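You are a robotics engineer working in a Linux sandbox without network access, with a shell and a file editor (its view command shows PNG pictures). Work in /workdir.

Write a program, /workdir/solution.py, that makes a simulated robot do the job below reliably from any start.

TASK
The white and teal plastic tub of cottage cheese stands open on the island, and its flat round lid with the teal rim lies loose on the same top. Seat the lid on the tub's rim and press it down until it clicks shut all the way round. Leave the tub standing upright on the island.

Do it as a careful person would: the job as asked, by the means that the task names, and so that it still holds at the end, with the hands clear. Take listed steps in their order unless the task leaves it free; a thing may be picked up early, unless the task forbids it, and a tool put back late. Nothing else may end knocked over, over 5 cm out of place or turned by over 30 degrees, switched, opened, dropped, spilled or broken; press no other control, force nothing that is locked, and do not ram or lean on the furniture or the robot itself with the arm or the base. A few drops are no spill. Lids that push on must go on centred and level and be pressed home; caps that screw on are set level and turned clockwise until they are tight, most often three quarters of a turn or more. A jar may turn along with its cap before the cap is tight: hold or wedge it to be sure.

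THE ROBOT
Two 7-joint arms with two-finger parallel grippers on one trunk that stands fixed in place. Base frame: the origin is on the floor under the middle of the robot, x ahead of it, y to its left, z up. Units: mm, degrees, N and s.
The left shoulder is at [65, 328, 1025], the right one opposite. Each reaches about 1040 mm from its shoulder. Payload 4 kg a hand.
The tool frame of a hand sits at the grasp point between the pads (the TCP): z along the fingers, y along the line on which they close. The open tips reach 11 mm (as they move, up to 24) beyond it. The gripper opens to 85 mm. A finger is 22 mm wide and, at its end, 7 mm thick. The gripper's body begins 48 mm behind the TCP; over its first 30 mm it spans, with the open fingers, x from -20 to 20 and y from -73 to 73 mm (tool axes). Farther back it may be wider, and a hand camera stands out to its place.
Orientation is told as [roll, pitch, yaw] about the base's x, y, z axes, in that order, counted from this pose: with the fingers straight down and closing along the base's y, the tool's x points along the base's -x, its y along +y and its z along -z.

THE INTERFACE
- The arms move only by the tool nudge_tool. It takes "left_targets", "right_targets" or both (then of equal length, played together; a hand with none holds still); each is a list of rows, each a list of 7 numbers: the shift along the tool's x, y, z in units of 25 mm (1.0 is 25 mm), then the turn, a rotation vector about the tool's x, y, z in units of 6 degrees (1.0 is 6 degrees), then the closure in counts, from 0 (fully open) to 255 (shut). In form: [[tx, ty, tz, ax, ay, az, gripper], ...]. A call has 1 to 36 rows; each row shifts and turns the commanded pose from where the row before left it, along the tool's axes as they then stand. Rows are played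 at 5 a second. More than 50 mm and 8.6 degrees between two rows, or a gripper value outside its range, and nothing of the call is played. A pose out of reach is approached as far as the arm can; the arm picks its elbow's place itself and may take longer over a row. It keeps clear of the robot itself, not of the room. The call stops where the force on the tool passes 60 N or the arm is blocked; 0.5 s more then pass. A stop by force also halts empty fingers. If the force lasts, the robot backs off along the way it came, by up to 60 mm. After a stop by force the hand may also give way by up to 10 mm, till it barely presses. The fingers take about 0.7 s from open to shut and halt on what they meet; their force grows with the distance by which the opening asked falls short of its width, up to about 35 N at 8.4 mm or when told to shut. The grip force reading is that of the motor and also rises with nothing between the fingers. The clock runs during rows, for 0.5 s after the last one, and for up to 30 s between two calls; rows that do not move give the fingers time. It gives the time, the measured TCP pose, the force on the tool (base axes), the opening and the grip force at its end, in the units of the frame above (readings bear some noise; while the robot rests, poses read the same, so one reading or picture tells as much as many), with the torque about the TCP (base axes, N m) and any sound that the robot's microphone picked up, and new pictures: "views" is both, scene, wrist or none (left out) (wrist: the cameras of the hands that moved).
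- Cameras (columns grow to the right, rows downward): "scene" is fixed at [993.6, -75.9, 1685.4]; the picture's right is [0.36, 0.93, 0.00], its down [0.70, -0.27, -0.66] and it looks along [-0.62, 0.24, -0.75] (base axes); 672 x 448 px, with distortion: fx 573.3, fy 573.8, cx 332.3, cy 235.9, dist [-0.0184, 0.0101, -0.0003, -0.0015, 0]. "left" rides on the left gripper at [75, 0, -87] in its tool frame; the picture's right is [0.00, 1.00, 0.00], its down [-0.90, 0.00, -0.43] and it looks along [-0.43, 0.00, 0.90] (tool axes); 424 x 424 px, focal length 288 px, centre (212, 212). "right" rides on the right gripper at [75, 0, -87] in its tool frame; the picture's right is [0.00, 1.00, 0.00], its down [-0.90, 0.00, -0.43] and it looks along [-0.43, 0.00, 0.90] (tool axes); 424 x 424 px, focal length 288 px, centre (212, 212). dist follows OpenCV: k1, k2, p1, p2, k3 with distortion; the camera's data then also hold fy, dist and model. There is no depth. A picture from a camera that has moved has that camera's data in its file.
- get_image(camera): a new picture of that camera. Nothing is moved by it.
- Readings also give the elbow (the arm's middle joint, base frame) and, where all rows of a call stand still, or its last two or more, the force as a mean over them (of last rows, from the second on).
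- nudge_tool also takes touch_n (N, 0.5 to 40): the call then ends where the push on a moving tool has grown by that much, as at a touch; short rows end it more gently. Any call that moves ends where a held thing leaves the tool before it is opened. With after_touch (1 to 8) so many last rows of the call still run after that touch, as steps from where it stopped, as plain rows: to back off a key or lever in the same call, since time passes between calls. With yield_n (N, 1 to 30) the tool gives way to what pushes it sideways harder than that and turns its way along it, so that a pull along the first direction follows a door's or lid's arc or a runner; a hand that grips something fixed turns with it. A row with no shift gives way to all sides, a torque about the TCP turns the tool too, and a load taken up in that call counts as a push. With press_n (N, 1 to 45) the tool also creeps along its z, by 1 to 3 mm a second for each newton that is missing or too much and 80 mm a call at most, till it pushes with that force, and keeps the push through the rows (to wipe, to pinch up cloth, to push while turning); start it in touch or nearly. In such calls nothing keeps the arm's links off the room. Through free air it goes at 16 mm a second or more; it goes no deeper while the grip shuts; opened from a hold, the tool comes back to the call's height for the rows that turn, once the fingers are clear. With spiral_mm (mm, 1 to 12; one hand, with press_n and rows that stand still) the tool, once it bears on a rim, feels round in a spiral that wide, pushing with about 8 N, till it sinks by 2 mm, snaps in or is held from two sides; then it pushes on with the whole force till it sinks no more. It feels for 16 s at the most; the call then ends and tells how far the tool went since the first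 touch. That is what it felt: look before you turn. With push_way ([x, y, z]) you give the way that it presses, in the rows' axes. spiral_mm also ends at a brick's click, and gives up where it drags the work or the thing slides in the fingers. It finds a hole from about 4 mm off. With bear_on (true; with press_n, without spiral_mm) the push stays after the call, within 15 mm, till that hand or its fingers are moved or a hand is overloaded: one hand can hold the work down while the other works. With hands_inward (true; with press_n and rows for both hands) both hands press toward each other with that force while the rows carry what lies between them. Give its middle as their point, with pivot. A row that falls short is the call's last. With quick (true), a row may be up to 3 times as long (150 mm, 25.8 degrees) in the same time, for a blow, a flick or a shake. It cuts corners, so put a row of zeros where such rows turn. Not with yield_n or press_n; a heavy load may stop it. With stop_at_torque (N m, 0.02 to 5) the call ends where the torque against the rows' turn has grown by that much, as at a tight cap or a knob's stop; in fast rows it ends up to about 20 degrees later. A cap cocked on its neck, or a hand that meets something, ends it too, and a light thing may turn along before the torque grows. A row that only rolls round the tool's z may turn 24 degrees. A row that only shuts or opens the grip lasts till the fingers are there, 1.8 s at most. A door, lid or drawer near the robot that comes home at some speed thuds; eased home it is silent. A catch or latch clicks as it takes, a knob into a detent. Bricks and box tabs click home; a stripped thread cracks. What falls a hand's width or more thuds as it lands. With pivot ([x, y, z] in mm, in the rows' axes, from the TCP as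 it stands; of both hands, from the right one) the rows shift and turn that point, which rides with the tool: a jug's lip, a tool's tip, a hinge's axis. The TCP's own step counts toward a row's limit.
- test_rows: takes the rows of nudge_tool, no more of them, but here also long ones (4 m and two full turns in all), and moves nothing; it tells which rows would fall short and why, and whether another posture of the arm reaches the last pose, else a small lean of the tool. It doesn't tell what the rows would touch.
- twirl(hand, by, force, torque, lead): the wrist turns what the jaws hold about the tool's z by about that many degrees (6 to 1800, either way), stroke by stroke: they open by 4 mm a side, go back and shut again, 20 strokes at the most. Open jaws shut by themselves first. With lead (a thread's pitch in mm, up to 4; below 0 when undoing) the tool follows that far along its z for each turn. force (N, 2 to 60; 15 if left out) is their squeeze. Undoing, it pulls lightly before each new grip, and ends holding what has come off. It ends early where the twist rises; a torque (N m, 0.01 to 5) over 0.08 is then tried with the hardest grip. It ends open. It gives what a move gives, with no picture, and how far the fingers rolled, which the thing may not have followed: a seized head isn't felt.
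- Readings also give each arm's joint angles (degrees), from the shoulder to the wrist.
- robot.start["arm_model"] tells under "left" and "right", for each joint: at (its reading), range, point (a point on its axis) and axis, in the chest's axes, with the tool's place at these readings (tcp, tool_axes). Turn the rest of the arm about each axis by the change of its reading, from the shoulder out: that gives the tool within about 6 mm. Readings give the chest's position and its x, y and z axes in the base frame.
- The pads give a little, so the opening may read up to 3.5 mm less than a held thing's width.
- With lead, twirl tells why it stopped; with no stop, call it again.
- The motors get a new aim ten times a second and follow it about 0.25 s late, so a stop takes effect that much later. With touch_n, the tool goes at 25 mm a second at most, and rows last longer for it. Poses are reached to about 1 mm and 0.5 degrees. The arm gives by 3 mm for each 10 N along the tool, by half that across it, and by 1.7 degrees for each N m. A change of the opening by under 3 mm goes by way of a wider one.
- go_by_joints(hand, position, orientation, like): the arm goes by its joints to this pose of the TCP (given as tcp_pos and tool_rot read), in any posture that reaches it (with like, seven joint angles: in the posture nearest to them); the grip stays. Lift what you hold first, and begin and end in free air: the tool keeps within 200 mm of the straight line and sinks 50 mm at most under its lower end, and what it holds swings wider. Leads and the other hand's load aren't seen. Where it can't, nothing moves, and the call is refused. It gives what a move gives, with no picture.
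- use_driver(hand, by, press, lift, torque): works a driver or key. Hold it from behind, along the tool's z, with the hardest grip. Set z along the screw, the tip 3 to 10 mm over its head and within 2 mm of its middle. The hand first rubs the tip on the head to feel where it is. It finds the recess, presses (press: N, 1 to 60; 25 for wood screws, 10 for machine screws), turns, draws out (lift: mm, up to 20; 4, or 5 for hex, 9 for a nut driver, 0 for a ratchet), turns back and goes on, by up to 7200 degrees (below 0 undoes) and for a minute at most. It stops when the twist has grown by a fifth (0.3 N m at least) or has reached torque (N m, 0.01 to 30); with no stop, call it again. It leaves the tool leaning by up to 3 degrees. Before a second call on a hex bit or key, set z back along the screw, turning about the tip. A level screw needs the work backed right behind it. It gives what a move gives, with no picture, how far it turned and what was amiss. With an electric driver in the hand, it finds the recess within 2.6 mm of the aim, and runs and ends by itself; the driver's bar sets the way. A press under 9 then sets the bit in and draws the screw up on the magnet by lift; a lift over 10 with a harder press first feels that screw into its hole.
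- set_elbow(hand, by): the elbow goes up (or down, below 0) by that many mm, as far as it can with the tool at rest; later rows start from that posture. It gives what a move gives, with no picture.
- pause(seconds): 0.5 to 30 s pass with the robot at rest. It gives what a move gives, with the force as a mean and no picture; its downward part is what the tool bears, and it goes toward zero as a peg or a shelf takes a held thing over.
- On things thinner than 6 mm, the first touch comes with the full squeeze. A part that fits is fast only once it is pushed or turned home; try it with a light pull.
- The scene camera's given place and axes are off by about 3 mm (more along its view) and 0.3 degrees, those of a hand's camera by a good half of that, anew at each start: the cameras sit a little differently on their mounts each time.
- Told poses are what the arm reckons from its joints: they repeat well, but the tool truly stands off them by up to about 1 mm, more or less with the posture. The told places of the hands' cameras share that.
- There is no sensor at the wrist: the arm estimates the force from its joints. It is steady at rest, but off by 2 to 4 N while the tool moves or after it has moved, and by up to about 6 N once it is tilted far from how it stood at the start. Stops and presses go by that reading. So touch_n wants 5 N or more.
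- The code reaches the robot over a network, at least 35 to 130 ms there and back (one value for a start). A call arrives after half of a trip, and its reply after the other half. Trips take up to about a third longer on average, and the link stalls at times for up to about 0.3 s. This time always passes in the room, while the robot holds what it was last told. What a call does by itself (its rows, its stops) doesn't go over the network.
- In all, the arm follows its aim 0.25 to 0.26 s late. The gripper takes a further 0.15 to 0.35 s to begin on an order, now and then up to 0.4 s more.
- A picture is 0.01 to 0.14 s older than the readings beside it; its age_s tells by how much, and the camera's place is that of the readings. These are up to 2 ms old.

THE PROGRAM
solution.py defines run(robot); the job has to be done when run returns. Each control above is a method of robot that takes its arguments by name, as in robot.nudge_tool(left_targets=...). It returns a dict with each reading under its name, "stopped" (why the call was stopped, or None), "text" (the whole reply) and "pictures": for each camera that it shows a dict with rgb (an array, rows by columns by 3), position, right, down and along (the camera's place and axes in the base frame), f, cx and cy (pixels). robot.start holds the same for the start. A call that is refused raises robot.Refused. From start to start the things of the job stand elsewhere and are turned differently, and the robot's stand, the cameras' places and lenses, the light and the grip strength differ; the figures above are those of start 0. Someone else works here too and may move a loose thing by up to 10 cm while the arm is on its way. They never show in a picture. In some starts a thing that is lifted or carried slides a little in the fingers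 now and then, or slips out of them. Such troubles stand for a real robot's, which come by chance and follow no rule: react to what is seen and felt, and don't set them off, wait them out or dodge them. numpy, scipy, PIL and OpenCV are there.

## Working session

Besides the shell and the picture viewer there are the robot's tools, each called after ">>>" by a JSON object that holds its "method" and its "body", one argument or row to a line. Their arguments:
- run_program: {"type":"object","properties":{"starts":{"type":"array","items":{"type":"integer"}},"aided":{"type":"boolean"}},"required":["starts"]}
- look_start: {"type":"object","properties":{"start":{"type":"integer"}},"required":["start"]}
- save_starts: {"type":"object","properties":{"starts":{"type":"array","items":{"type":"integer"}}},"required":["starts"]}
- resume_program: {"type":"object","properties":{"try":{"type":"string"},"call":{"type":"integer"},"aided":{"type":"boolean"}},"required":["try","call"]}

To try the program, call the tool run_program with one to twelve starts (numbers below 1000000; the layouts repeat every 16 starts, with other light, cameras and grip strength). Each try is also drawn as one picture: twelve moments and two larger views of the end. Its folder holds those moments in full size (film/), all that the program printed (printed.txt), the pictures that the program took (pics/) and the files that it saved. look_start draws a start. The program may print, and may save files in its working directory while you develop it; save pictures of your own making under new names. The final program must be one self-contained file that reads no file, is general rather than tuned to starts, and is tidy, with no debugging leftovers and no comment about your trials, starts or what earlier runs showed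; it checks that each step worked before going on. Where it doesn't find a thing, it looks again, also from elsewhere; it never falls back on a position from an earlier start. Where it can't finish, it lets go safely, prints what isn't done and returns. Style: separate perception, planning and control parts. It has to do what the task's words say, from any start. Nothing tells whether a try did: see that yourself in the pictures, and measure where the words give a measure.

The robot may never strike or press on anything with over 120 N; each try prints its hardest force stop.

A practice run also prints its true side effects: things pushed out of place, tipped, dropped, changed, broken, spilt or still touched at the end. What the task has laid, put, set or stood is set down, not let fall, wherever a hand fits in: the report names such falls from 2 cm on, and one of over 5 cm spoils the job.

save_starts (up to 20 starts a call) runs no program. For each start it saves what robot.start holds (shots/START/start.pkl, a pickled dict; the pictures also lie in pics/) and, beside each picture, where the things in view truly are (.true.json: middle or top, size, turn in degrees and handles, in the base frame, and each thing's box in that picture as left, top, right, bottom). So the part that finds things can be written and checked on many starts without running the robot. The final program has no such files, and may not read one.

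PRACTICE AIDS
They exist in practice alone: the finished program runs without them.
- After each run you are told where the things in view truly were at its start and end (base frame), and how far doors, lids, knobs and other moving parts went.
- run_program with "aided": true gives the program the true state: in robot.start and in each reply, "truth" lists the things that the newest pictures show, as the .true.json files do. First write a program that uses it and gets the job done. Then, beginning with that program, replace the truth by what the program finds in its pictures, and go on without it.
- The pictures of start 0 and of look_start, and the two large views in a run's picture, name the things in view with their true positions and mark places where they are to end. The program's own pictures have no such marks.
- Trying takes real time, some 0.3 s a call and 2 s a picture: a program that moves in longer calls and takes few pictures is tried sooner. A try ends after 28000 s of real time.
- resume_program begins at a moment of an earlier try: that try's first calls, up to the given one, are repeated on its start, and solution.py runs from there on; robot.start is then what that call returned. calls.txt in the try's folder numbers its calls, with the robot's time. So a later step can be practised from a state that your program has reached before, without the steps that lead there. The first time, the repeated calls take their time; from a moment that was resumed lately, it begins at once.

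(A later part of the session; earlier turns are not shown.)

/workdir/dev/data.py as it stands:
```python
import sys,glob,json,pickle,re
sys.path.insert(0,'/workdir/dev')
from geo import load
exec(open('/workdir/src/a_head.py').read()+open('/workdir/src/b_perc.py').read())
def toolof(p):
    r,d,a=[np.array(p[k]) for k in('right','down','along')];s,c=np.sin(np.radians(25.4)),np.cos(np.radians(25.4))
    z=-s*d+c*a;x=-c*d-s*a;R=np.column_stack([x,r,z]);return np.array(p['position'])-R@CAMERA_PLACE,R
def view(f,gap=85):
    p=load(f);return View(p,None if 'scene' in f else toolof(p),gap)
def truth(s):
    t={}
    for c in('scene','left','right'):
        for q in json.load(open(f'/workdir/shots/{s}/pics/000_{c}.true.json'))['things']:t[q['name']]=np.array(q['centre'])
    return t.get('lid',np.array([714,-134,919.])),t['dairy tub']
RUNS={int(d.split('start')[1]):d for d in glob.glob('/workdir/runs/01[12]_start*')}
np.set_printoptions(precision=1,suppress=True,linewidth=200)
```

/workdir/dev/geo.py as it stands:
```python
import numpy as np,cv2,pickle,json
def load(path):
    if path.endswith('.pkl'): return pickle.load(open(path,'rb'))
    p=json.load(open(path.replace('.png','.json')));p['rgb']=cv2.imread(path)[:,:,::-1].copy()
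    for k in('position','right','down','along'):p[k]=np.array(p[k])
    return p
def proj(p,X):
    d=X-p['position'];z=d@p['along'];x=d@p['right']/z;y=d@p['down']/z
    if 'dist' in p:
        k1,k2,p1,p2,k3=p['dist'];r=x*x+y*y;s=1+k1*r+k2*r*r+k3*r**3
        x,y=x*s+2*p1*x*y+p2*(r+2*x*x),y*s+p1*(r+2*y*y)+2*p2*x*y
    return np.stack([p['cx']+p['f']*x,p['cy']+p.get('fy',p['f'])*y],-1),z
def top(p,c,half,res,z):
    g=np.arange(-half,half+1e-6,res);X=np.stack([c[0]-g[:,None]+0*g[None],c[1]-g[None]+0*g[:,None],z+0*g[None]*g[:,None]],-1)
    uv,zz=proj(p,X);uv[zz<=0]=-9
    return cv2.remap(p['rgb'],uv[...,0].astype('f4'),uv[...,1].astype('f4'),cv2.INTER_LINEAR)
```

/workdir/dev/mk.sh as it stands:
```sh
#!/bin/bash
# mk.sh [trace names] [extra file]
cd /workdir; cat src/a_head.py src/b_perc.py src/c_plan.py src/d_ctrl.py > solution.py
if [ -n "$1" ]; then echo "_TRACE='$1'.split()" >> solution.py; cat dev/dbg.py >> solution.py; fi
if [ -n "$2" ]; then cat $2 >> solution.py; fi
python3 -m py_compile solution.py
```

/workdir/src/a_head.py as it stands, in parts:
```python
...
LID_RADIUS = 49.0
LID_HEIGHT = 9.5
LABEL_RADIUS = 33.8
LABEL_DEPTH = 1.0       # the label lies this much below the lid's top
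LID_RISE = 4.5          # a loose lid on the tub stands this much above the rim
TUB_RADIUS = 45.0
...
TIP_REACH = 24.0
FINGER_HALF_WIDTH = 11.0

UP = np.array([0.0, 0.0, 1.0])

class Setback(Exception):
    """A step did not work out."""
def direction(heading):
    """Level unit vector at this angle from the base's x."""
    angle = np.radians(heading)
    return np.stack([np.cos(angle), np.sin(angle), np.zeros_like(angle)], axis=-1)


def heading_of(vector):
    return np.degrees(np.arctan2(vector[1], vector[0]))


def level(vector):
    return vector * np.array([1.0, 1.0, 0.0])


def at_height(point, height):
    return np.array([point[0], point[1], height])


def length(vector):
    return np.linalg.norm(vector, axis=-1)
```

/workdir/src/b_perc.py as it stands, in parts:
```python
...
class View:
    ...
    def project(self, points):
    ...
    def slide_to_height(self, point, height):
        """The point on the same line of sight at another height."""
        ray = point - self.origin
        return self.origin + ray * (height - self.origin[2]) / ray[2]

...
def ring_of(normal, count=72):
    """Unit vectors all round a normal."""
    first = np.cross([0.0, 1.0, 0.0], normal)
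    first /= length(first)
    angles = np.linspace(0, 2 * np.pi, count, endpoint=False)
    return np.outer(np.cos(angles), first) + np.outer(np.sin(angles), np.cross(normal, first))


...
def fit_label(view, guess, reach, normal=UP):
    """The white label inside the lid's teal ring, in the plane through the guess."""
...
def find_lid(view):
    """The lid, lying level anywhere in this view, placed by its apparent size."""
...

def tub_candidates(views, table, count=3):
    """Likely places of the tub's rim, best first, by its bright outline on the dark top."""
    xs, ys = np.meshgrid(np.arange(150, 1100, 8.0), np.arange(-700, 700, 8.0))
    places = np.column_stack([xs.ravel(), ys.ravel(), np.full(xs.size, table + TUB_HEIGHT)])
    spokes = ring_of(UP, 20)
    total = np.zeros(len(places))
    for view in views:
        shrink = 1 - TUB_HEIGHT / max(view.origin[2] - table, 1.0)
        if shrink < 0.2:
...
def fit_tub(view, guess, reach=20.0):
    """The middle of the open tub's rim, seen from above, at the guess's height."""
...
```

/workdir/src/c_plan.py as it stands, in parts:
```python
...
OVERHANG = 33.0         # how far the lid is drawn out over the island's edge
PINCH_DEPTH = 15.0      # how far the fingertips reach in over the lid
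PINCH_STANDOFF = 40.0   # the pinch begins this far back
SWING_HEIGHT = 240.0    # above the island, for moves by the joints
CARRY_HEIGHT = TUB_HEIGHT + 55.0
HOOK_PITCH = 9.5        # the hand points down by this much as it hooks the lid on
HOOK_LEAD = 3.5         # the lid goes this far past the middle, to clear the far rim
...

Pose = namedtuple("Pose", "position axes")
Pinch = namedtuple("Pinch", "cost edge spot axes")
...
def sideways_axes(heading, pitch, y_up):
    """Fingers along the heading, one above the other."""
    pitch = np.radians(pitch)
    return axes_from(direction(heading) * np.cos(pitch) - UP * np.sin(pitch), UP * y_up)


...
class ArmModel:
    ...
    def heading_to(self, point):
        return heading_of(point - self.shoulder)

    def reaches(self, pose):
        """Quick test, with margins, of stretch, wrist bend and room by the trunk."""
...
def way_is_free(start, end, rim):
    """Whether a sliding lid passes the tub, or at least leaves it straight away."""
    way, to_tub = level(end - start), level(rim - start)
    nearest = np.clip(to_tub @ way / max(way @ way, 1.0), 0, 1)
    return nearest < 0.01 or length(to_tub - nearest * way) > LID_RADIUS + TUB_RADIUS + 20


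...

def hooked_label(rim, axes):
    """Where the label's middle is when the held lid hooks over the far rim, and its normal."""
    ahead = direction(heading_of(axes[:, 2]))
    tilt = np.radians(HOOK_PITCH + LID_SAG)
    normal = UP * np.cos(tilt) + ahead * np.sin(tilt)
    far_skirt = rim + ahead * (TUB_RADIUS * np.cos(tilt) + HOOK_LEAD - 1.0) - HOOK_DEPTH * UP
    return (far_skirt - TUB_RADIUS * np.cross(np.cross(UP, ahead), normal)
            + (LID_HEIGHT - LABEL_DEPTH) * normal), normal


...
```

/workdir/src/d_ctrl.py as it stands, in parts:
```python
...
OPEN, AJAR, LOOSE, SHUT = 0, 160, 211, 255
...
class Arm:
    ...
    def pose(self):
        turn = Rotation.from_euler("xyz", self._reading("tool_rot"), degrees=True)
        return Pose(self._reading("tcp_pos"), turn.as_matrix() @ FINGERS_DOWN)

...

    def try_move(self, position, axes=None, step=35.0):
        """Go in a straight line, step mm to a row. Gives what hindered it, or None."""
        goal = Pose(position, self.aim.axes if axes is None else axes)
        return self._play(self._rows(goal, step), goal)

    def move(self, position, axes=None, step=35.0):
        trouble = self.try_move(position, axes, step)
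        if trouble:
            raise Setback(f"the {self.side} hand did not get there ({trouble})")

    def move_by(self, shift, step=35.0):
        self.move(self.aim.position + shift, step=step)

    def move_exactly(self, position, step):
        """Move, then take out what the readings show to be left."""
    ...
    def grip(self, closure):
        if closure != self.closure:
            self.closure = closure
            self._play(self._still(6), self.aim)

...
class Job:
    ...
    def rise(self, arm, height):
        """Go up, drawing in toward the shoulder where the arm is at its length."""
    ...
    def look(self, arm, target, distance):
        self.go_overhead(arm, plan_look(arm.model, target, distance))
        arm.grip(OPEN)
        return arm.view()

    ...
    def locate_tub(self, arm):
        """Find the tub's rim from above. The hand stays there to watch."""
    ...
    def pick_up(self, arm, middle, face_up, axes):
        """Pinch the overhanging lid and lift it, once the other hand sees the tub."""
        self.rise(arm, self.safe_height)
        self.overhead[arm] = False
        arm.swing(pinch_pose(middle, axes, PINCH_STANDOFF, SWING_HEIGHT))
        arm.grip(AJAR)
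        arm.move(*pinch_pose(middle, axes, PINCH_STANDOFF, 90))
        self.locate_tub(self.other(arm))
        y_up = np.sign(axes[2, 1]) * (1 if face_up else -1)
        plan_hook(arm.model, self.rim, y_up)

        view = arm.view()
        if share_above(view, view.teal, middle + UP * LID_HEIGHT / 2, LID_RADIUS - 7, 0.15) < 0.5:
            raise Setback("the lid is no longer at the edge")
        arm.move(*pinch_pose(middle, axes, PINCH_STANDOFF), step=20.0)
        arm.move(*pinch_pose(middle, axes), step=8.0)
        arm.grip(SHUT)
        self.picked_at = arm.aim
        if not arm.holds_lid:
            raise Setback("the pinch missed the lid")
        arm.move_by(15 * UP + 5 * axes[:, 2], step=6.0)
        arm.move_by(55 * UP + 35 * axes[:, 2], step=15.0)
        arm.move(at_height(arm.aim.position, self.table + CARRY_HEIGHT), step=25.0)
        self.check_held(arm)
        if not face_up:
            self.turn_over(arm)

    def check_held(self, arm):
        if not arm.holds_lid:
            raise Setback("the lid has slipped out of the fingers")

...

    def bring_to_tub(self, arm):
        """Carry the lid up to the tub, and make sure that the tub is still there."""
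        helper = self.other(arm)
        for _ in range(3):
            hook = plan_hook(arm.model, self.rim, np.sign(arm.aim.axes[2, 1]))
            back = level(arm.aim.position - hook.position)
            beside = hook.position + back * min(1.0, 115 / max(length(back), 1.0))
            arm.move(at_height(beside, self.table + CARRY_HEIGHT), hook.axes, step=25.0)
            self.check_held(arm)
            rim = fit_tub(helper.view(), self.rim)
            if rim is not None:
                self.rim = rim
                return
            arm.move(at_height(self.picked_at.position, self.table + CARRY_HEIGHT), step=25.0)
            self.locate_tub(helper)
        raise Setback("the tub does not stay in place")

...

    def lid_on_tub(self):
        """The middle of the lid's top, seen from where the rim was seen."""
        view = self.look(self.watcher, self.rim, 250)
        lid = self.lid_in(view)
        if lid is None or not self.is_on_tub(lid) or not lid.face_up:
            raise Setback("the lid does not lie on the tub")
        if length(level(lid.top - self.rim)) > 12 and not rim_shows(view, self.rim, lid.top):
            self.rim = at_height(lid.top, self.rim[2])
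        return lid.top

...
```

View /tmp/m1.png

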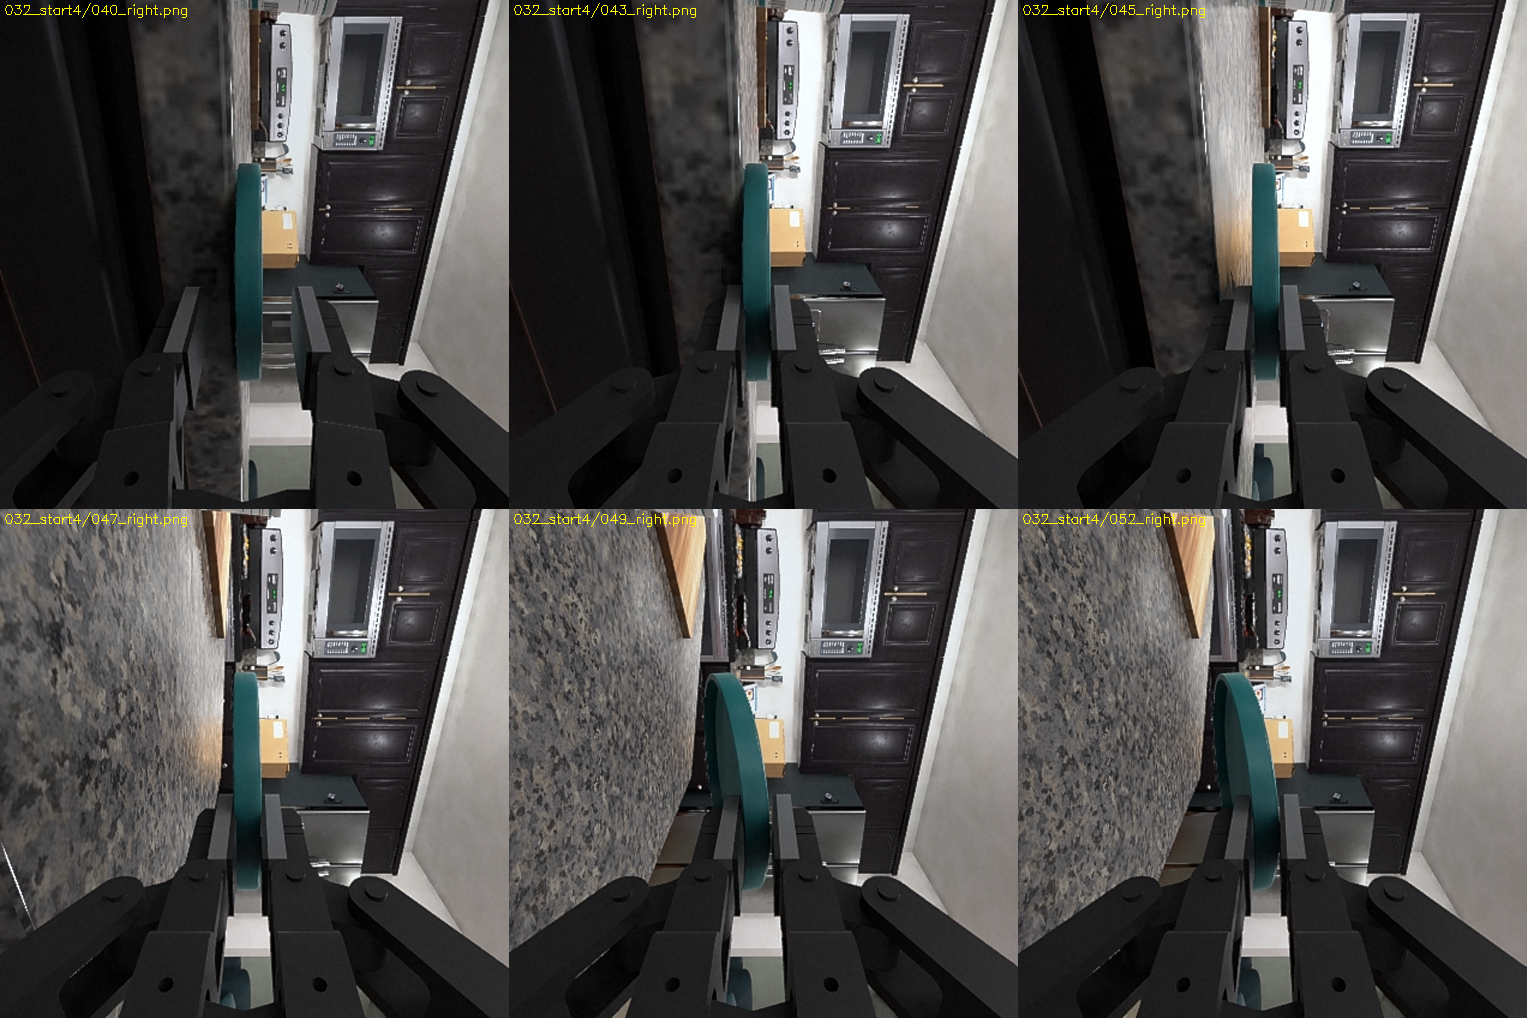

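```bash
cd /workdir && python3 - <<'E'
p=open('src/b_perc.py').read()
p=p.replace('''def tub_candidates(''','''def pinched_lid(tool, droop):
    """The middle and the normal of a lid pinched at its edge, which droops by an angle."""
    position, axes = tool
    ahead, top = axes[:, 2], axes[:, 1] * np.sign(axes[2, 1])
    hinge = position + (TIP_REACH - PINCH_DEPTH + 2) * ahead - LID_HEIGHT / 2 * top
    cos, sin = np.cos(np.radians(droop)), np.sin(np.radians(droop))
    normal = cos * top + sin * ahead
    return hinge + (LID_RADIUS - 2) * (cos * ahead - sin * top) + LID_HEIGHT / 2 * normal, normal


def fit_droop(view, tool):
    """How far the pinched lid droops, by its outline in the same hand's view, or None."""
    evidence = (np.clip(view.teal / 0.2, 0, 2) - 1) * view.free
    best, best_score = None, 1000.0
    for droop in range(-24, 50):
        middle, normal = pinched_lid(tool, droop)
        ring = middle + LID_RADIUS * ring_of(normal, 36)
        for offset in (-2, -1, 0, 1, 2):
            rims = [ring + offset * UP + side * LID_HEIGHT / 2 * normal for side in (-1, 1)]
            hull = cv2.convexHull(np.rint(view.project(np.vstack(rims))).astype(np.int32))
            inside = cv2.fillConvexPoly(np.zeros(evidence.shape, np.uint8), hull, 1)
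            score = evidence[inside > 0].sum()
            if score > best_score:
                best, best_score = droop, score
    return best


def tub_candidates(''')
open('src/b_perc.py','w').write(p)
h=open('src/a_head.py').read()
h=h.replace('''FINGER_HALF_WIDTH = 11.0
''','''FINGER_HALF_WIDTH = 11.0
PINCH_DEPTH = 15.0      # how far the fingertips reach in over the lid
''')
open('src/a_head.py','w').write(h)
c=open('src/c_plan.py').read()
c=c.replace('''PINCH_DEPTH = 15.0      # how far the fingertips reach in over the lid
''','')
open('src/c_plan.py','w').write(c)
E
cat > dev/t5.py <<'E'
exec(open('/workdir/dev/data.py').read())
import time
ims=[]
for f in sorted(glob.glob('runs/032_start4/pics/*right.png'))[-7:]:
    v=view(f,9.5);tool=toolof(load(f));t=time.time();d=fit_droop(v,tool);print(f,d,round(time.time()-t,2))
    im=np.dstack([np.clip(v.teal*300,0,255)]*2+[(1-v.free)*120]).astype(np.uint8)
    m,n=pinched_lid(tool,d or 0);ring=m+49*ring_of(n,72)
    for s in(-1,1): cv2.polylines(im,[np.rint(v.project(ring+s*4.75*n)).astype(np.int32)],True,(0,0,255))
    ims.append(cv2.resize(im[100:350,120:300],None,fx=1.6,fy=1.6))
cv2.imwrite('/tmp/m1.png',np.hstack(ims[:5]))
E
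python3 dev/t5.py
```

```text
runs/032_start4/pics/043_right.png 3 0.06
runs/032_start4/pics/045_right.png 2 0.06
runs/032_start4/pics/047_right.png 3 0.06
runs/032_start4/pics/049_right.png 16 0.06
runs/032_start4/pics/052_right.png 16 0.06
runs/032_start4/pics/054_right.png 16 0.06
runs/032_start4/pics/057_right.png 16 0.06
```

View /tmp/m1.png

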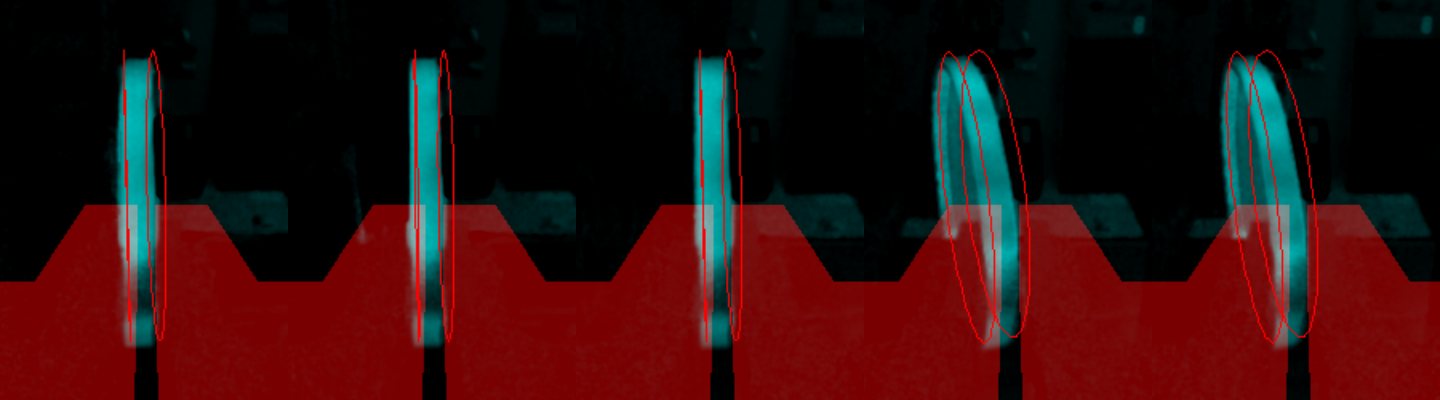

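```bash
cd /workdir && python3 - <<'E'
p=open('src/b_perc.py').read()
p=p.replace("for offset in (-2, -1, 0, 1, 2):","for offset in range(-4, 5):")
open('src/b_perc.py','w').write(p)
h=open('src/a_head.py').read()
h=h.replace('''LID_HEIGHT = 9.5
''','''LID_HEIGHT = 9.5
SKIRT_RADIUS = 46.8     # inside the lid's skirt
''')
open('src/a_head.py','w').write(h)

c=open('src/c_plan.py').read()
old=c[c.index('HOOK_PITCH = '):c.index('Pose = namedtuple')]
c=c.replace(old,'''HOOK_TILT = 11.5        # the lid slopes by this much as it is hooked on
HOOK_LEAD = 3.2         # its far skirt passes the far rim by this much
HOOK_DEPTH = 3.5        # and goes this far below it

''')
c=c[:c.index('def hooked_label(')]+'''def plan_lift(model, pinch, middle, rim):
    """Places for the hand that take the lid in from the edge, low, and then up."""
    position, axes = pinch
    for inward in (100, 70, 40, 20, 0):
        low = position + inward * axes[:, 2] + 70 * UP
        high = low + (CARRY_HEIGHT - 70) * UP
        if inward == 0 or (way_is_free(middle, middle + inward * axes[:, 2], rim) and all(
                model.reaches(Pose(place, axes)) for place in (low, high))):
            return position + 15 * UP, low, high


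def hooked_middle(rim, normal):
    """Where the middle of a sloping lid is when its skirt hooks over the far rim."""
    ahead = direction(heading_of(normal))
    downhill = np.cross(np.cross(UP, ahead), normal)
    far_skirt = rim + (TUB_RADIUS + HOOK_LEAD) * ahead - HOOK_DEPTH * UP
    return far_skirt - SKIRT_RADIUS * downhill + LID_HEIGHT / 2 * normal


def plan_hook(model, rim, y_up, droop):
    """The pose that hooks the held lid on, with room to arrive and to slide out."""
    side = -np.sign(model.shoulder[1])
    pitch = np.clip(HOOK_TILT - droop, -5, 30)
    for turn in sorted(range(-40, 75, 5), key=lambda turn: abs(turn - 1)):
        axes = sideways_axes(model.heading_to(rim) + turn * side, pitch, y_up)
        middle, normal = pinched_lid(Pose(np.zeros(3), axes), droop)
        position = hooked_middle(rim, normal) - middle
        if all(model.reaches(Pose(position - back * axes[:, 2] + lift * UP, axes))
               for back, lift in ((0, 0), (0, 40), (80, 0))):
            return Pose(position, axes)
    raise Setback("the tub is out of the carrying hand's reach")
'''
open('src/c_plan.py','w').write(c)

s=open('src/d_ctrl.py').read()
s=s.replace('''        y_up = np.sign(axes[2, 1]) * (1 if face_up else -1)
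        plan_hook(arm.model, self.rim, y_up)
''','''        plan_hook(arm.model, self.rim, 1, 0)
''')
old=s[s.index("        arm.move_by(15 * UP + 5 * axes[:, 2], step=6.0)"):s.index("        self.check_held(arm)\n        if not face_up")]
s=s.replace(old,'''        for place, step in zip(plan_lift(arm.model, arm.aim, middle, self.rim), (6.0, 18.0, 25.0)):
            arm.move(place, step=step)
''')
old=s[s.index('    def bring_to_tub(self'):s.index('    def lid_on_tub(self')]
s=s.replace(old,'''    def droop(self, arm):
        """How far the held lid droops in the fingers."""
        self.check_held(arm)
        droop = fit_droop(arm.view(), arm.pose)
        if droop is None:
            raise Setback("the held lid cannot be seen")
        return droop

    def hook_pose(self, arm, droop):
        return plan_hook(arm.model, self.rim, np.sign(arm.aim.axes[2, 1]), droop)

    def bring_to_tub(self, arm):
        """Carry the lid up to the tub, and make sure that the tub is still there."""
        for _ in range(3):
            hook = self.hook_pose(arm, self.droop(arm))
            back = level(arm.aim.position - hook.position)
            if length(back) < 60:
                back = -level(hook.axes[:, 2])
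            beside = hook.position + 115 * back / length(back)
            arm.move(at_height(beside, self.table + CARRY_HEIGHT), hook.axes, step=25.0)
            self.check_held(arm)
            rim = fit_tub(self.look(self.watcher, self.rim, 250), self.rim)
            if rim is not None:
                self.rim = rim
                return
            arm.move(at_height(self.picked_at.position + 70 * self.picked_at.axes[:, 2],
                               self.table + CARRY_HEIGHT + 20), step=25.0)
            self.locate_tub(self.watcher)
        raise Setback("the tub does not stay in place")

    def hook_error(self, arm, droop):
        """From the held lid to its hooked place, as the other hand sees it."""
        middle, normal = pinched_lid(arm.pose, droop)
        to_label = (LID_HEIGHT / 2 - LABEL_DEPTH) * normal
        view = self.watcher.view()
        label = fit_label(view, middle + to_label, 11.0, normal)
        if label is None:
            seen = find_lid(view)
            label = seen and fit_label(view, view.slide_to_height(seen.top, middle[2]), 6.0, normal)
        if label is None:
            raise Setback("the held lid cannot be seen")
        return hooked_middle(self.rim, normal) + to_label - label.centre

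    def line_up(self, arm):
        """Hold the lid just above its hooked place. Gives the way down, if it held steady."""
        droop = self.droop(arm)
        hook = self.hook_pose(arm, droop)
        arm.move(hook.position + 30 * UP, hook.axes, step=15.0)
        for tries in range(6):
            if abs(self.droop(arm) - droop) > 3:
                arm.move(at_height(arm.aim.position, self.table + CARRY_HEIGHT + 10), step=10.0)
                return None
            error = self.hook_error(arm, droop)
            if abs(error[2] + 10) < 3 and length(level(error)) < 1.0 + 0.3 * tries:
                return error
            arm.move_exactly(arm.pose.position + error + 10 * UP, step=4.0)
        raise Setback("the lid would not line up with the tub")

    def hook_on(self, arm):
        """Set the lid's far skirt over the rim, loosen the fingers and slide them out."""
        way_down = next((way for way in (self.line_up(arm) for _ in range(4)) if way is not None),
                        None)
        if way_down is None:
            raise Setback("the lid keeps shifting in the fingers")
        arm.move_exactly(arm.pose.position + way_down, step=2.0)
        self.check_held(arm)
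        arm.grip(LOOSE)
        out = -arm.aim.axes[:, 2]
        out[2] = max(out[2], 0.16)
        arm.move_by((PINCH_DEPTH + 15) * out, step=2.0)
        arm.move_by(45 * out, step=15.0)
        self.rise(arm, self.table + CARRY_HEIGHT)

''')
s=s.replace('''    def try_move(self, position, axes=None, step=35.0):
        """Go in a straight line, step mm to a row. Gives what hindered it, or None."""
        goal = Pose(position, self.aim.axes if axes is None else axes)
''','''    def try_move(self, position, axes=None, step=35.0):
        """Go in a straight line, step mm to a row. Gives what hindered it, or None."""
        goal = Pose(position, self.aim.axes if axes is None else axes)
''')
open('src/d_ctrl.py','w').write(s)
E
echo 'locate_lid choose_pinch slide_to_edge locate_tub pick_up droop hook_error hook_on lid_on_tub press_shut' > dev/trace; dev/mk.sh "$(cat dev/trace)"
```

```text
(no output)
```

>>> {"method": "run_program", "body": {
  "starts": [4,8,10,11,12,13,14,15],
  "aided": true
}}

```text
start 4: the program ran to its end; ended at 167 s after 103 calls; force stops 0; side effects: none; picture: runs/033_start4/film.png
truly, at the start (base frame, mm): dairy tub middle [774.0, 223.0, 969.0], turned -83.0 degrees; lid middle [679.0, -169.0, 919.0], turned -45.0 degrees
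truly, at the end (base frame, mm): dairy tub middle [774.0, 223.0, 969.0], turned -82.0 degrees; lid middle [774.0, 223.0, 1022.0], turned -52.0 degrees; large paddle board middle [1008.0, 556.0, 922.0], turned -99.0 degrees
truly, parts that move: island cupboard right door turns from 0 (shut) to 95 (open) degrees: 0 at the start, 0 to 0 on the way, 0 at the end
18 locate_lid (array([ 678.8, -166.4,  922.3]), True) tub[774, 223, 969]t0 lid[679, -169, 919]t0
18 choose_pinch ('right', 65, [633.0, -213.0, 918.0], 46, 1) tub[774, 223, 969]t0 lid[679, -169, 919]t0
59 slide_to_edge (array([ 632.9, -213. ,  917.8]), True) tub[774, 223, 969]t0 lid[633, -216, 919]t0
77 locate_tub [ 775.1  223.8 1022.3] tub[774, 223, 969]t0 lid[633, -216, 919]t0
87 pick_up None tub[774, 223, 969]t0 lid[703, -145, 1081]t2
87 droop 1 tub[774, 223, 969]t0 lid[703, -145, 1081]t2
91 droop 0 tub[774, 223, 969]t0 lid[756, 110, 1064]t12
94 droop 1 tub[774, 223, 969]t0 lid[778, 223, 1059]t14
94 hook_error [ -0.5   2.3 -26.9] tub[774, 223, 969]t0 lid[777, 223, 1060]t14
96 droop 1 tub[774, 223, 969]t0 lid[777, 226, 1043]t14
96 hook_error [ -0.5  -0.2 -10.4] tub[774, 223, 969]t0 lid[777, 226, 1043]t14
107 hook_on [ 35.  39.  -3.  99.  -0. -36.  92.] tub[774, 223, 969]t0 lid[777, 225, 1026]t4
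108 lid_on_tub [2.5 1.4 4.5] tub[774, 223, 969]t0 lid[777, 225, 1026]t4
   heard snap 123.6 {'press_n': 12.0}
128 press_shut None tub[774, 223, 969]t0 lid[774, 223, 1022]t0
132 lid_on_tub [ 0.5 -0.   4.5] tub[774, 223, 969]t0 lid[774, 223, 1022]t0
167 lid_on_tub [ 0.7 -0.3  4.5] tub[774, 223, 969]t0 lid[774, 223, 1022]t0
The lid is shut all round and the tub stands on the island.

start 8: the program ran to its end; ended at 185 s after 107 calls; force stops 0; side effects: none; picture: runs/033_start8/film.png
truly, at the start (base frame, mm): dairy tub middle [701.0, -67.0, 969.0], turned 176.0 degrees; lid middle [410.0, 50.0, 919.0], turned -90.0 degrees
truly, at the end (base frame, mm): dairy tub middle [701.0, -67.0, 969.0], turned 176.0 degrees; lid middle [701.0, -67.0, 1022.0], turned -139.0 degrees
17 locate_lid (array([408.9,  49.1, 923.4]), True) tub[701, -67, 969]t0 lid[410, 50, 919]t0
17 choose_pinch ('right', 392, [451.0, -234.0, 919.0], 75, 1) tub[701, -67, 969]t0 lid[410, 50, 919]t0
89 slide_to_edge (array([ 452.6, -230.2,  918. ]), True) tub[701, -67, 969]t0 lid[455, -228, 919]t0
109 locate_tub [ 700.1  -67.9 1022.6] tub[701, -67, 969]t0 lid[455, -228, 919]t0
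119 pick_up None tub[701, -67, 969]t0 lid[480, -131, 1083]t1
119 droop 1 tub[701, -67, 969]t0 lid[480, -131, 1083]t1
122 droop 0 tub[701, -67, 969]t0 lid[602, -116, 1065]t12
125 droop 2 tub[701, -67, 969]t0 lid[706, -65, 1061]t13
125 hook_error [ -1.7   0.  -30.3] tub[701, -67, 969]t0 lid[706, -65, 1062]t13
127 droop 1 tub[701, -67, 969]t0 lid[704, -66, 1041]t13
127 hook_error [-0.1  0.3 -9.8] tub[701, -67, 969]t0 lid[704, -66, 1041]t13
136 hook_on [ -3.  23. -12. 136.  29. -57.  84.] tub[701, -67, 969]t0 lid[701, -67, 1023]t0
137 lid_on_tub [-0.4 -0.1  4.5] tub[701, -67, 969]t0 lid[701, -67, 1023]t0
   heard snap 145.4 {'press_n': 24.0}
147 press_shut None tub[701, -67, 969]t0 lid[701, -67, 1022]t0
151 lid_on_tub [ 0.1 -0.3  4.5] tub[701, -67, 969]t0 lid[701, -67, 1022]t0
185 lid_on_tub [ 0.2 -0.6  4.5] tub[701, -67, 969]t0 lid[701, -67, 1022]t0
The lid is shut all round and the tub stands on the island.

start 10: the program ran to its end; ended at 154 s after 98 calls; force stops 0; side effects: none; picture: runs/033_start10/film.png
truly, at the start (base frame, mm): dairy tub middle [452.0, 398.0, 969.0], turned -171.0 degrees; lid middle [679.0, -99.0, 919.0], turned -45.0 degrees
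truly, at the end (base frame, mm): dairy tub middle [452.0, 398.0, 969.0], turned -171.0 degrees; lid middle [452.0, 398.0, 1022.0], turned -31.0 degrees
truly, parts that move: island cupboard right door turns from 0 (shut) to 95 (open) degrees: 0 at the start, 0 to 0 on the way, 0 at the end
19 locate_lid (array([680. , -98.2, 922.7]), True) tub[452, 398, 969]t0 lid[679, -99, 919]t0
19 choose_pinch ('right', 66, [634.0, -146.0, 918.0], 46, 1) tub[452, 398, 969]t0 lid[679, -99, 919]t0
59 slide_to_edge (array([ 633.3, -146.8,  918.1]), True) tub[452, 398, 969]t0 lid[632, -147, 919]t0
74 locate_tub [ 450.7  397.8 1022.6] tub[452, 398, 969]t0 lid[632, -147, 919]t0
84 pick_up None tub[452, 398, 969]t0 lid[702, -74, 1081]t2
84 droop 1 tub[452, 398, 969]t0 lid[702, -74, 1081]t2
89 droop 1 tub[452, 398, 969]t0 lid[504, 298, 1065]t13
92 droop 2 tub[452, 398, 969]t0 lid[451, 401, 1062]t13
92 hook_error [  2.1   0.9 -29.3] tub[452, 398, 969]t0 lid[451, 401, 1062]t13
94 droop 1 tub[452, 398, 969]t0 lid[454, 402, 1042]t13
94 hook_error [ -0.2   0.  -10.2] tub[452, 398, 969]t0 lid[453, 401, 1042]t13
105 hook_on [ 52.  33. -13. 114.  -3. -47.  99.] tub[452, 398, 969]t0 lid[453, 399, 1026]t4
106 lid_on_tub [1.4 0.5 4.5] tub[452, 398, 969]t0 lid[453, 399, 1026]t4
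   heard snap 112.4 {}
116 press_shut None tub[452, 398, 969]t0 lid[452, 398, 1022]t0
120 lid_on_tub [ 0.4 -0.1  4.5] tub[452, 398, 969]t0 lid[452, 398, 1022]t0
154 lid_on_tub [ 0.6 -0.1  4.5] tub[452, 398, 969]t0 lid[452, 398, 1022]t0
The lid is shut all round and the tub stands on the island.

start 11: the program ran to its end; ended at 138 s after 87 calls; force stops 0; side effects: none; picture: runs/033_start11/film.png
truly, at the start (base frame, mm): dairy tub middle [593.0, 104.0, 969.0], turned -79.0 degrees; lid middle [643.0, -134.0, 919.0], turned -45.0 degrees
truly, at the end (base frame, mm): dairy tub middle [594.0, 104.0, 969.0], turned -79.0 degrees; lid middle [594.0, 104.0, 1022.0], turned -42.0 degrees
truly, parts that move: island cupboard right door turns from 0 (shut) to 95 (open) degrees: 0 at the start, 0 to 0 on the way, 0 at the end
18 locate_lid (array([ 644.2, -135.1,  924.7]), True) tub[593, 104, 969]t0 lid[643, -134, 919]t0
18 choose_pinch ('right', 70, [612.0, -197.0, 920.0], 45, 1) tub[593, 104, 969]t0 lid[643, -134, 919]t0
40 slide_to_edge (array([ 617.1, -190.6,  918.7]), True) tub[593, 104, 969]t0 lid[616, -190, 919]t0
57 locate_tub [ 594.6  105.8 1023.2] tub[593, 104, 969]t0 lid[616, -190, 919]t0
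67 pick_up None tub[593, 104, 969]t0 lid[686, -119, 1081]t2
67 droop 2 tub[593, 104, 969]t0 lid[686, -119, 1082]t2
70 droop 1 tub[593, 104, 969]t0 lid[636, 1, 1068]t11
73 droop 1 tub[593, 104, 969]t0 lid[596, 109, 1064]t12
73 hook_error [ -0.6  -2.1 -31.1] tub[593, 104, 969]t0 lid[596, 109, 1064]t12
78 droop 2 tub[593, 104, 969]t0 lid[595, 107, 1043]t13
78 hook_error [  0.   -0.2 -10.6] tub[593, 104, 969]t0 lid[595, 107, 1043]t13
87 hook_on [ 11.  24. -14. 136.  28. -59.  86.] tub[593, 104, 969]t0 lid[594, 106, 1026]t4
88 lid_on_tub [1.1 2.  4.5] tub[593, 104, 969]t0 lid[594, 106, 1026]t4
   heard snap 97.2 {'press_n': 24.0}
99 press_shut None tub[593, 104, 969]t0 lid[593, 104, 1022]t0
103 lid_on_tub [ 0.  -0.   4.5] tub[593, 104, 969]t0 lid[593, 104, 1022]t0
138 lid_on_tub [ 0.8 -0.3  4.5] tub[594, 104, 969]t0 lid[594, 104, 1022]t0
The lid is shut all round and the tub stands on the island.

start 12: the program ran to its end; ended at 163 s after 99 calls; force stops 0; side effects: none; picture: runs/033_start12/film.png
truly, at the start (base frame, mm): dairy tub middle [696.0, 301.0, 969.0], turned 74.0 degrees; lid middle [643.0, -64.0, 919.0], turned -45.0 degrees
truly, at the end (base frame, mm): dairy tub middle [696.0, 301.0, 969.0], turned 74.0 degrees; lid middle [696.0, 301.0, 1022.0], turned -49.0 degrees
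truly, parts that move: island cupboard right door turns from 0 (shut) to 95 (open) degrees: 0 at the start, 0 to 0 on the way, 0 at the end
18 locate_lid (array([645.3, -62.1, 922.7]), True) tub[696, 301, 969]t0 lid[643, -64, 919]t0
18 choose_pinch ('right', 77, [628.0, -137.0, 918.0], 46, 1) tub[696, 301, 969]t0 lid[643, -64, 919]t0
60 slide_to_edge (array([ 629.2, -136.4,  917.5]), True) tub[696, 301, 969]t0 lid[627, -138, 919]t0
77 locate_tub [ 694.2  303.2 1022. ] tub[696, 301, 969]t0 lid[627, -138, 919]t0
89 pick_up None tub[696, 301, 969]t0 lid[697, -66, 1080]t3
89 droop 1 tub[696, 301, 969]t0 lid[697, -66, 1081]t3
92 droop 3 tub[696, 301, 969]t0 lid[693, 189, 1066]t13
96 droop 3 tub[696, 301, 969]t0 lid[693, 304, 1065]t11
96 hook_error [  5.1  -0.4 -31. ] tub[696, 301, 969]t0 lid[693, 304, 1065]t11
99 droop 2 tub[696, 301, 969]t0 lid[698, 304, 1044]t11
99 hook_error [  0.3  -0.1 -10.1] tub[696, 301, 969]t0 lid[698, 304, 1044]t11
112 hook_on [ 40.  40.  -5. 102.   1. -44.  93.] tub[696, 301, 969]t0 lid[696, 301, 1023]t0
113 lid_on_tub [-0.  -0.4  4.5] tub[696, 301, 969]t0 lid[696, 301, 1023]t0
   heard snap 122.4 {'press_n': 24.0}
124 press_shut None tub[696, 301, 969]t0 lid[696, 301, 1022]t0
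128 lid_on_tub [ 0.2 -0.4  4.5] tub[696, 301, 969]t0 lid[696, 301, 1022]t0
163 lid_on_tub [ 0.3 -0.4  4.5] tub[696, 301, 969]t0 lid[696, 301, 1022]t0
The lid is shut all round and the tub stands on the island.

start 13: the program ran to its end; ended at 163 s after 99 calls; force stops 0; side effects: none; picture: runs/033_start13/film.png
truly, at the start (base frame, mm): dairy tub middle [691.0, 120.0, 969.0], turned -14.0 degrees; lid middle [643.0, -134.0, 919.0], turned -45.0 degrees
truly, at the end (base frame, mm): dairy tub middle [691.0, 119.0, 969.0], turned -14.0 degrees; lid middle [691.0, 119.0, 1022.0], turned -56.0 degrees
truly, parts that move: island cupboard right door turns from 0 (shut) to 95 (open) degrees: 0 at the start, 0 to 0 on the way, 0 at the end
19 locate_lid (array([ 644.4, -133. ,  921.9]), True) tub[691, 120, 969]t0 lid[643, -134, 919]t0
19 choose_pinch ('right', 67, [598.0, -181.0, 917.0], 46, 1) tub[691, 120, 969]t0 lid[643, -134, 919]t0
60 slide_to_edge (array([ 598. , -179.3,  918.3]), True) tub[691, 120, 969]t0 lid[597, -181, 919]t0
78 locate_tub [ 688.6  117.6 1022.9] tub[691, 120, 969]t0 lid[597, -181, 919]t0
90 pick_up None tub[691, 120, 969]t0 lid[668, -110, 1079]t4
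90 droop 3 tub[691, 120, 969]t0 lid[668, -110, 1079]t4
94 droop 4 tub[691, 120, 969]t0 lid[681, 3, 1066]t12
96 droop 3 tub[691, 120, 969]t0 lid[689, 117, 1064]t11
96 hook_error [  4.4   4.3 -30.3] tub[691, 120, 969]t0 lid[689, 117, 1064]t11
100 droop 4 tub[691, 120, 969]t0 lid[694, 122, 1043]t11
100 hook_error [-0.6 -0.1 -9.8] tub[691, 120, 969]t0 lid[694, 122, 1043]t11
111 hook_on [ 26.  32. -12. 125.  -1. -59.  96.] tub[691, 120, 969]t0 lid[691, 119, 1023]t0
112 lid_on_tub [ 0.3 -0.1  4.5] tub[691, 120, 969]t0 lid[691, 119, 1023]t0
   heard snap 121.7 {'press_n': 24.0}
124 press_shut None tub[691, 120, 969]t0 lid[691, 120, 1022]t0
127 lid_on_tub [0.5 0.1 4.5] tub[691, 120, 969]t0 lid[691, 120, 1022]t0
163 lid_on_tub [0.6 0.  4.5] tub[691, 119, 969]t0 lid[691, 119, 1022]t0
The lid is shut all round and the tub stands on the island.

start 14: the program ran to its end; ended at 151 s after 95 calls; force stops 0; side effects: none; picture: runs/033_start14/film.png
truly, at the start (base frame, mm): dairy tub middle [804.0, 260.0, 969.0], turned -49.0 degrees; lid middle [643.0, -64.0, 919.0], turned -45.0 degrees
truly, at the end (base frame, mm): dairy tub middle [804.0, 259.0, 969.0], turned -49.0 degrees; lid middle [804.0, 259.0, 1022.0], turned -54.0 degrees
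truly, parts that move: island cupboard right door turns from 0 (shut) to 95 (open) degrees: 0 at the start, 0 to 0 on the way, 0 at the end
17 locate_lid (array([644.3, -63.1, 926.9]), True) tub[804, 260, 969]t0 lid[643, -64, 919]t0
17 choose_pinch ('right', 77, [626.0, -138.0, 922.0], 45, 1) tub[804, 260, 969]t0 lid[643, -64, 919]t0
57 slide_to_edge (array([ 625.6, -140.5,  918.2]), True) tub[804, 260, 969]t0 lid[625, -141, 919]t0
74 locate_tub [ 802.9  258.4 1022.7] tub[804, 260, 969]t0 lid[625, -141, 919]t0
84 pick_up None tub[804, 260, 969]t0 lid[696, -70, 1081]t2
84 droop 0 tub[804, 260, 969]t0 lid[696, -70, 1082]t2
88 droop 3 tub[804, 260, 969]t0 lid[771, 150, 1065]t13
90 droop 2 tub[804, 260, 969]t0 lid[806, 259, 1064]t11
90 hook_error [  0.3   3.1 -30.1] tub[804, 260, 969]t0 lid[806, 259, 1064]t11
92 droop 3 tub[804, 260, 969]t0 lid[806, 262, 1044]t11
92 hook_error [ 0.2 -0.1 -9.6] tub[804, 260, 969]t0 lid[806, 262, 1044]t11
101 hook_on [ 37.  44.  -2.  91.   0. -36.  91.] tub[804, 260, 969]t0 lid[806, 260, 1026]t4
102 lid_on_tub [ 1.8 -0.1  4.5] tub[804, 260, 969]t0 lid[806, 260, 1026]t4
   heard snap 110.8 {'press_n': 24.0}
112 press_shut None tub[804, 259, 969]t0 lid[804, 259, 1022]t0
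117 lid_on_tub [0.2 0.  4.5] tub[804, 259, 969]t0 lid[804, 259, 1022]t0
151 lid_on_tub [ 0.5 -0.1  4.5] tub[804, 259, 969]t0 lid[804, 259, 1022]t0
The lid is shut all round and the tub stands on the island.

start 15: the program ran to its end; ended at 148 s after 92 calls; force stops 0; side effects: none; picture: runs/033_start15/film.png
truly, at the start (base frame, mm): dairy tub middle [769.0, 249.0, 969.0], turned 175.0 degrees; lid middle [714.0, -134.0, 919.0], turned -45.0 degrees
truly, at the end (base frame, mm): dairy tub middle [770.0, 249.0, 969.0], turned 175.0 degrees; lid middle [770.0, 249.0, 1022.0], turned -51.0 degrees
truly, parts that move: island cupboard right door turns from 0 (shut) to 95 (open) degrees: 0 at the start, 0 to 0 on the way, 0 at the end
18 locate_lid (array([ 714. , -134.5,  921. ]), True) tub[769, 249, 969]t0 lid[714, -134, 919]t0
18 choose_pinch ('right', 66, [667.0, -182.0, 916.0], 45, 1) tub[769, 249, 969]t0 lid[714, -134, 919]t0
39 slide_to_edge (array([ 673.5, -176.3,  918. ]), True) tub[769, 249, 969]t0 lid[674, -176, 919]t0
58 locate_tub [ 771.1  249.7 1022.5] tub[769, 249, 969]t0 lid[674, -176, 919]t0
68 pick_up None tub[769, 249, 969]t0 lid[745, -106, 1082]t1
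68 droop 2 tub[769, 249, 969]t0 lid[745, -106, 1083]t1
72 droop 3 tub[769, 249, 969]t0 lid[767, 137, 1066]t12
74 droop 4 tub[769, 249, 969]t0 lid[775, 252, 1063]t11
74 hook_error [ -3.1  -0.9 -28.1] tub[769, 249, 969]t0 lid[775, 252, 1063]t11
78 droop 3 tub[769, 249, 969]t0 lid[771, 251, 1045]t11
78 hook_error [  0.3   0.2 -10.5] tub[769, 249, 969]t0 lid[771, 251, 1045]t11
88 hook_on [ 38.  41.  -1.  98.   0. -40.  90.] tub[769, 249, 969]t0 lid[771, 251, 1026]t4
88 lid_on_tub [2.1 1.8 4.5] tub[769, 249, 969]t0 lid[771, 251, 1026]t4
   heard snap 104.4 {'press_n': 12.0}
108 press_shut None tub[770, 249, 969]t0 lid[770, 249, 1022]t0
112 lid_on_tub [0.7 0.1 4.5] tub[770, 249, 969]t0 lid[770, 249, 1022]t0
148 lid_on_tub [ 0.8 -0.3  4.5] tub[770, 249, 969]t0 lid[770, 249, 1022]t0
The lid is shut all round and the tub stands on the island.
```

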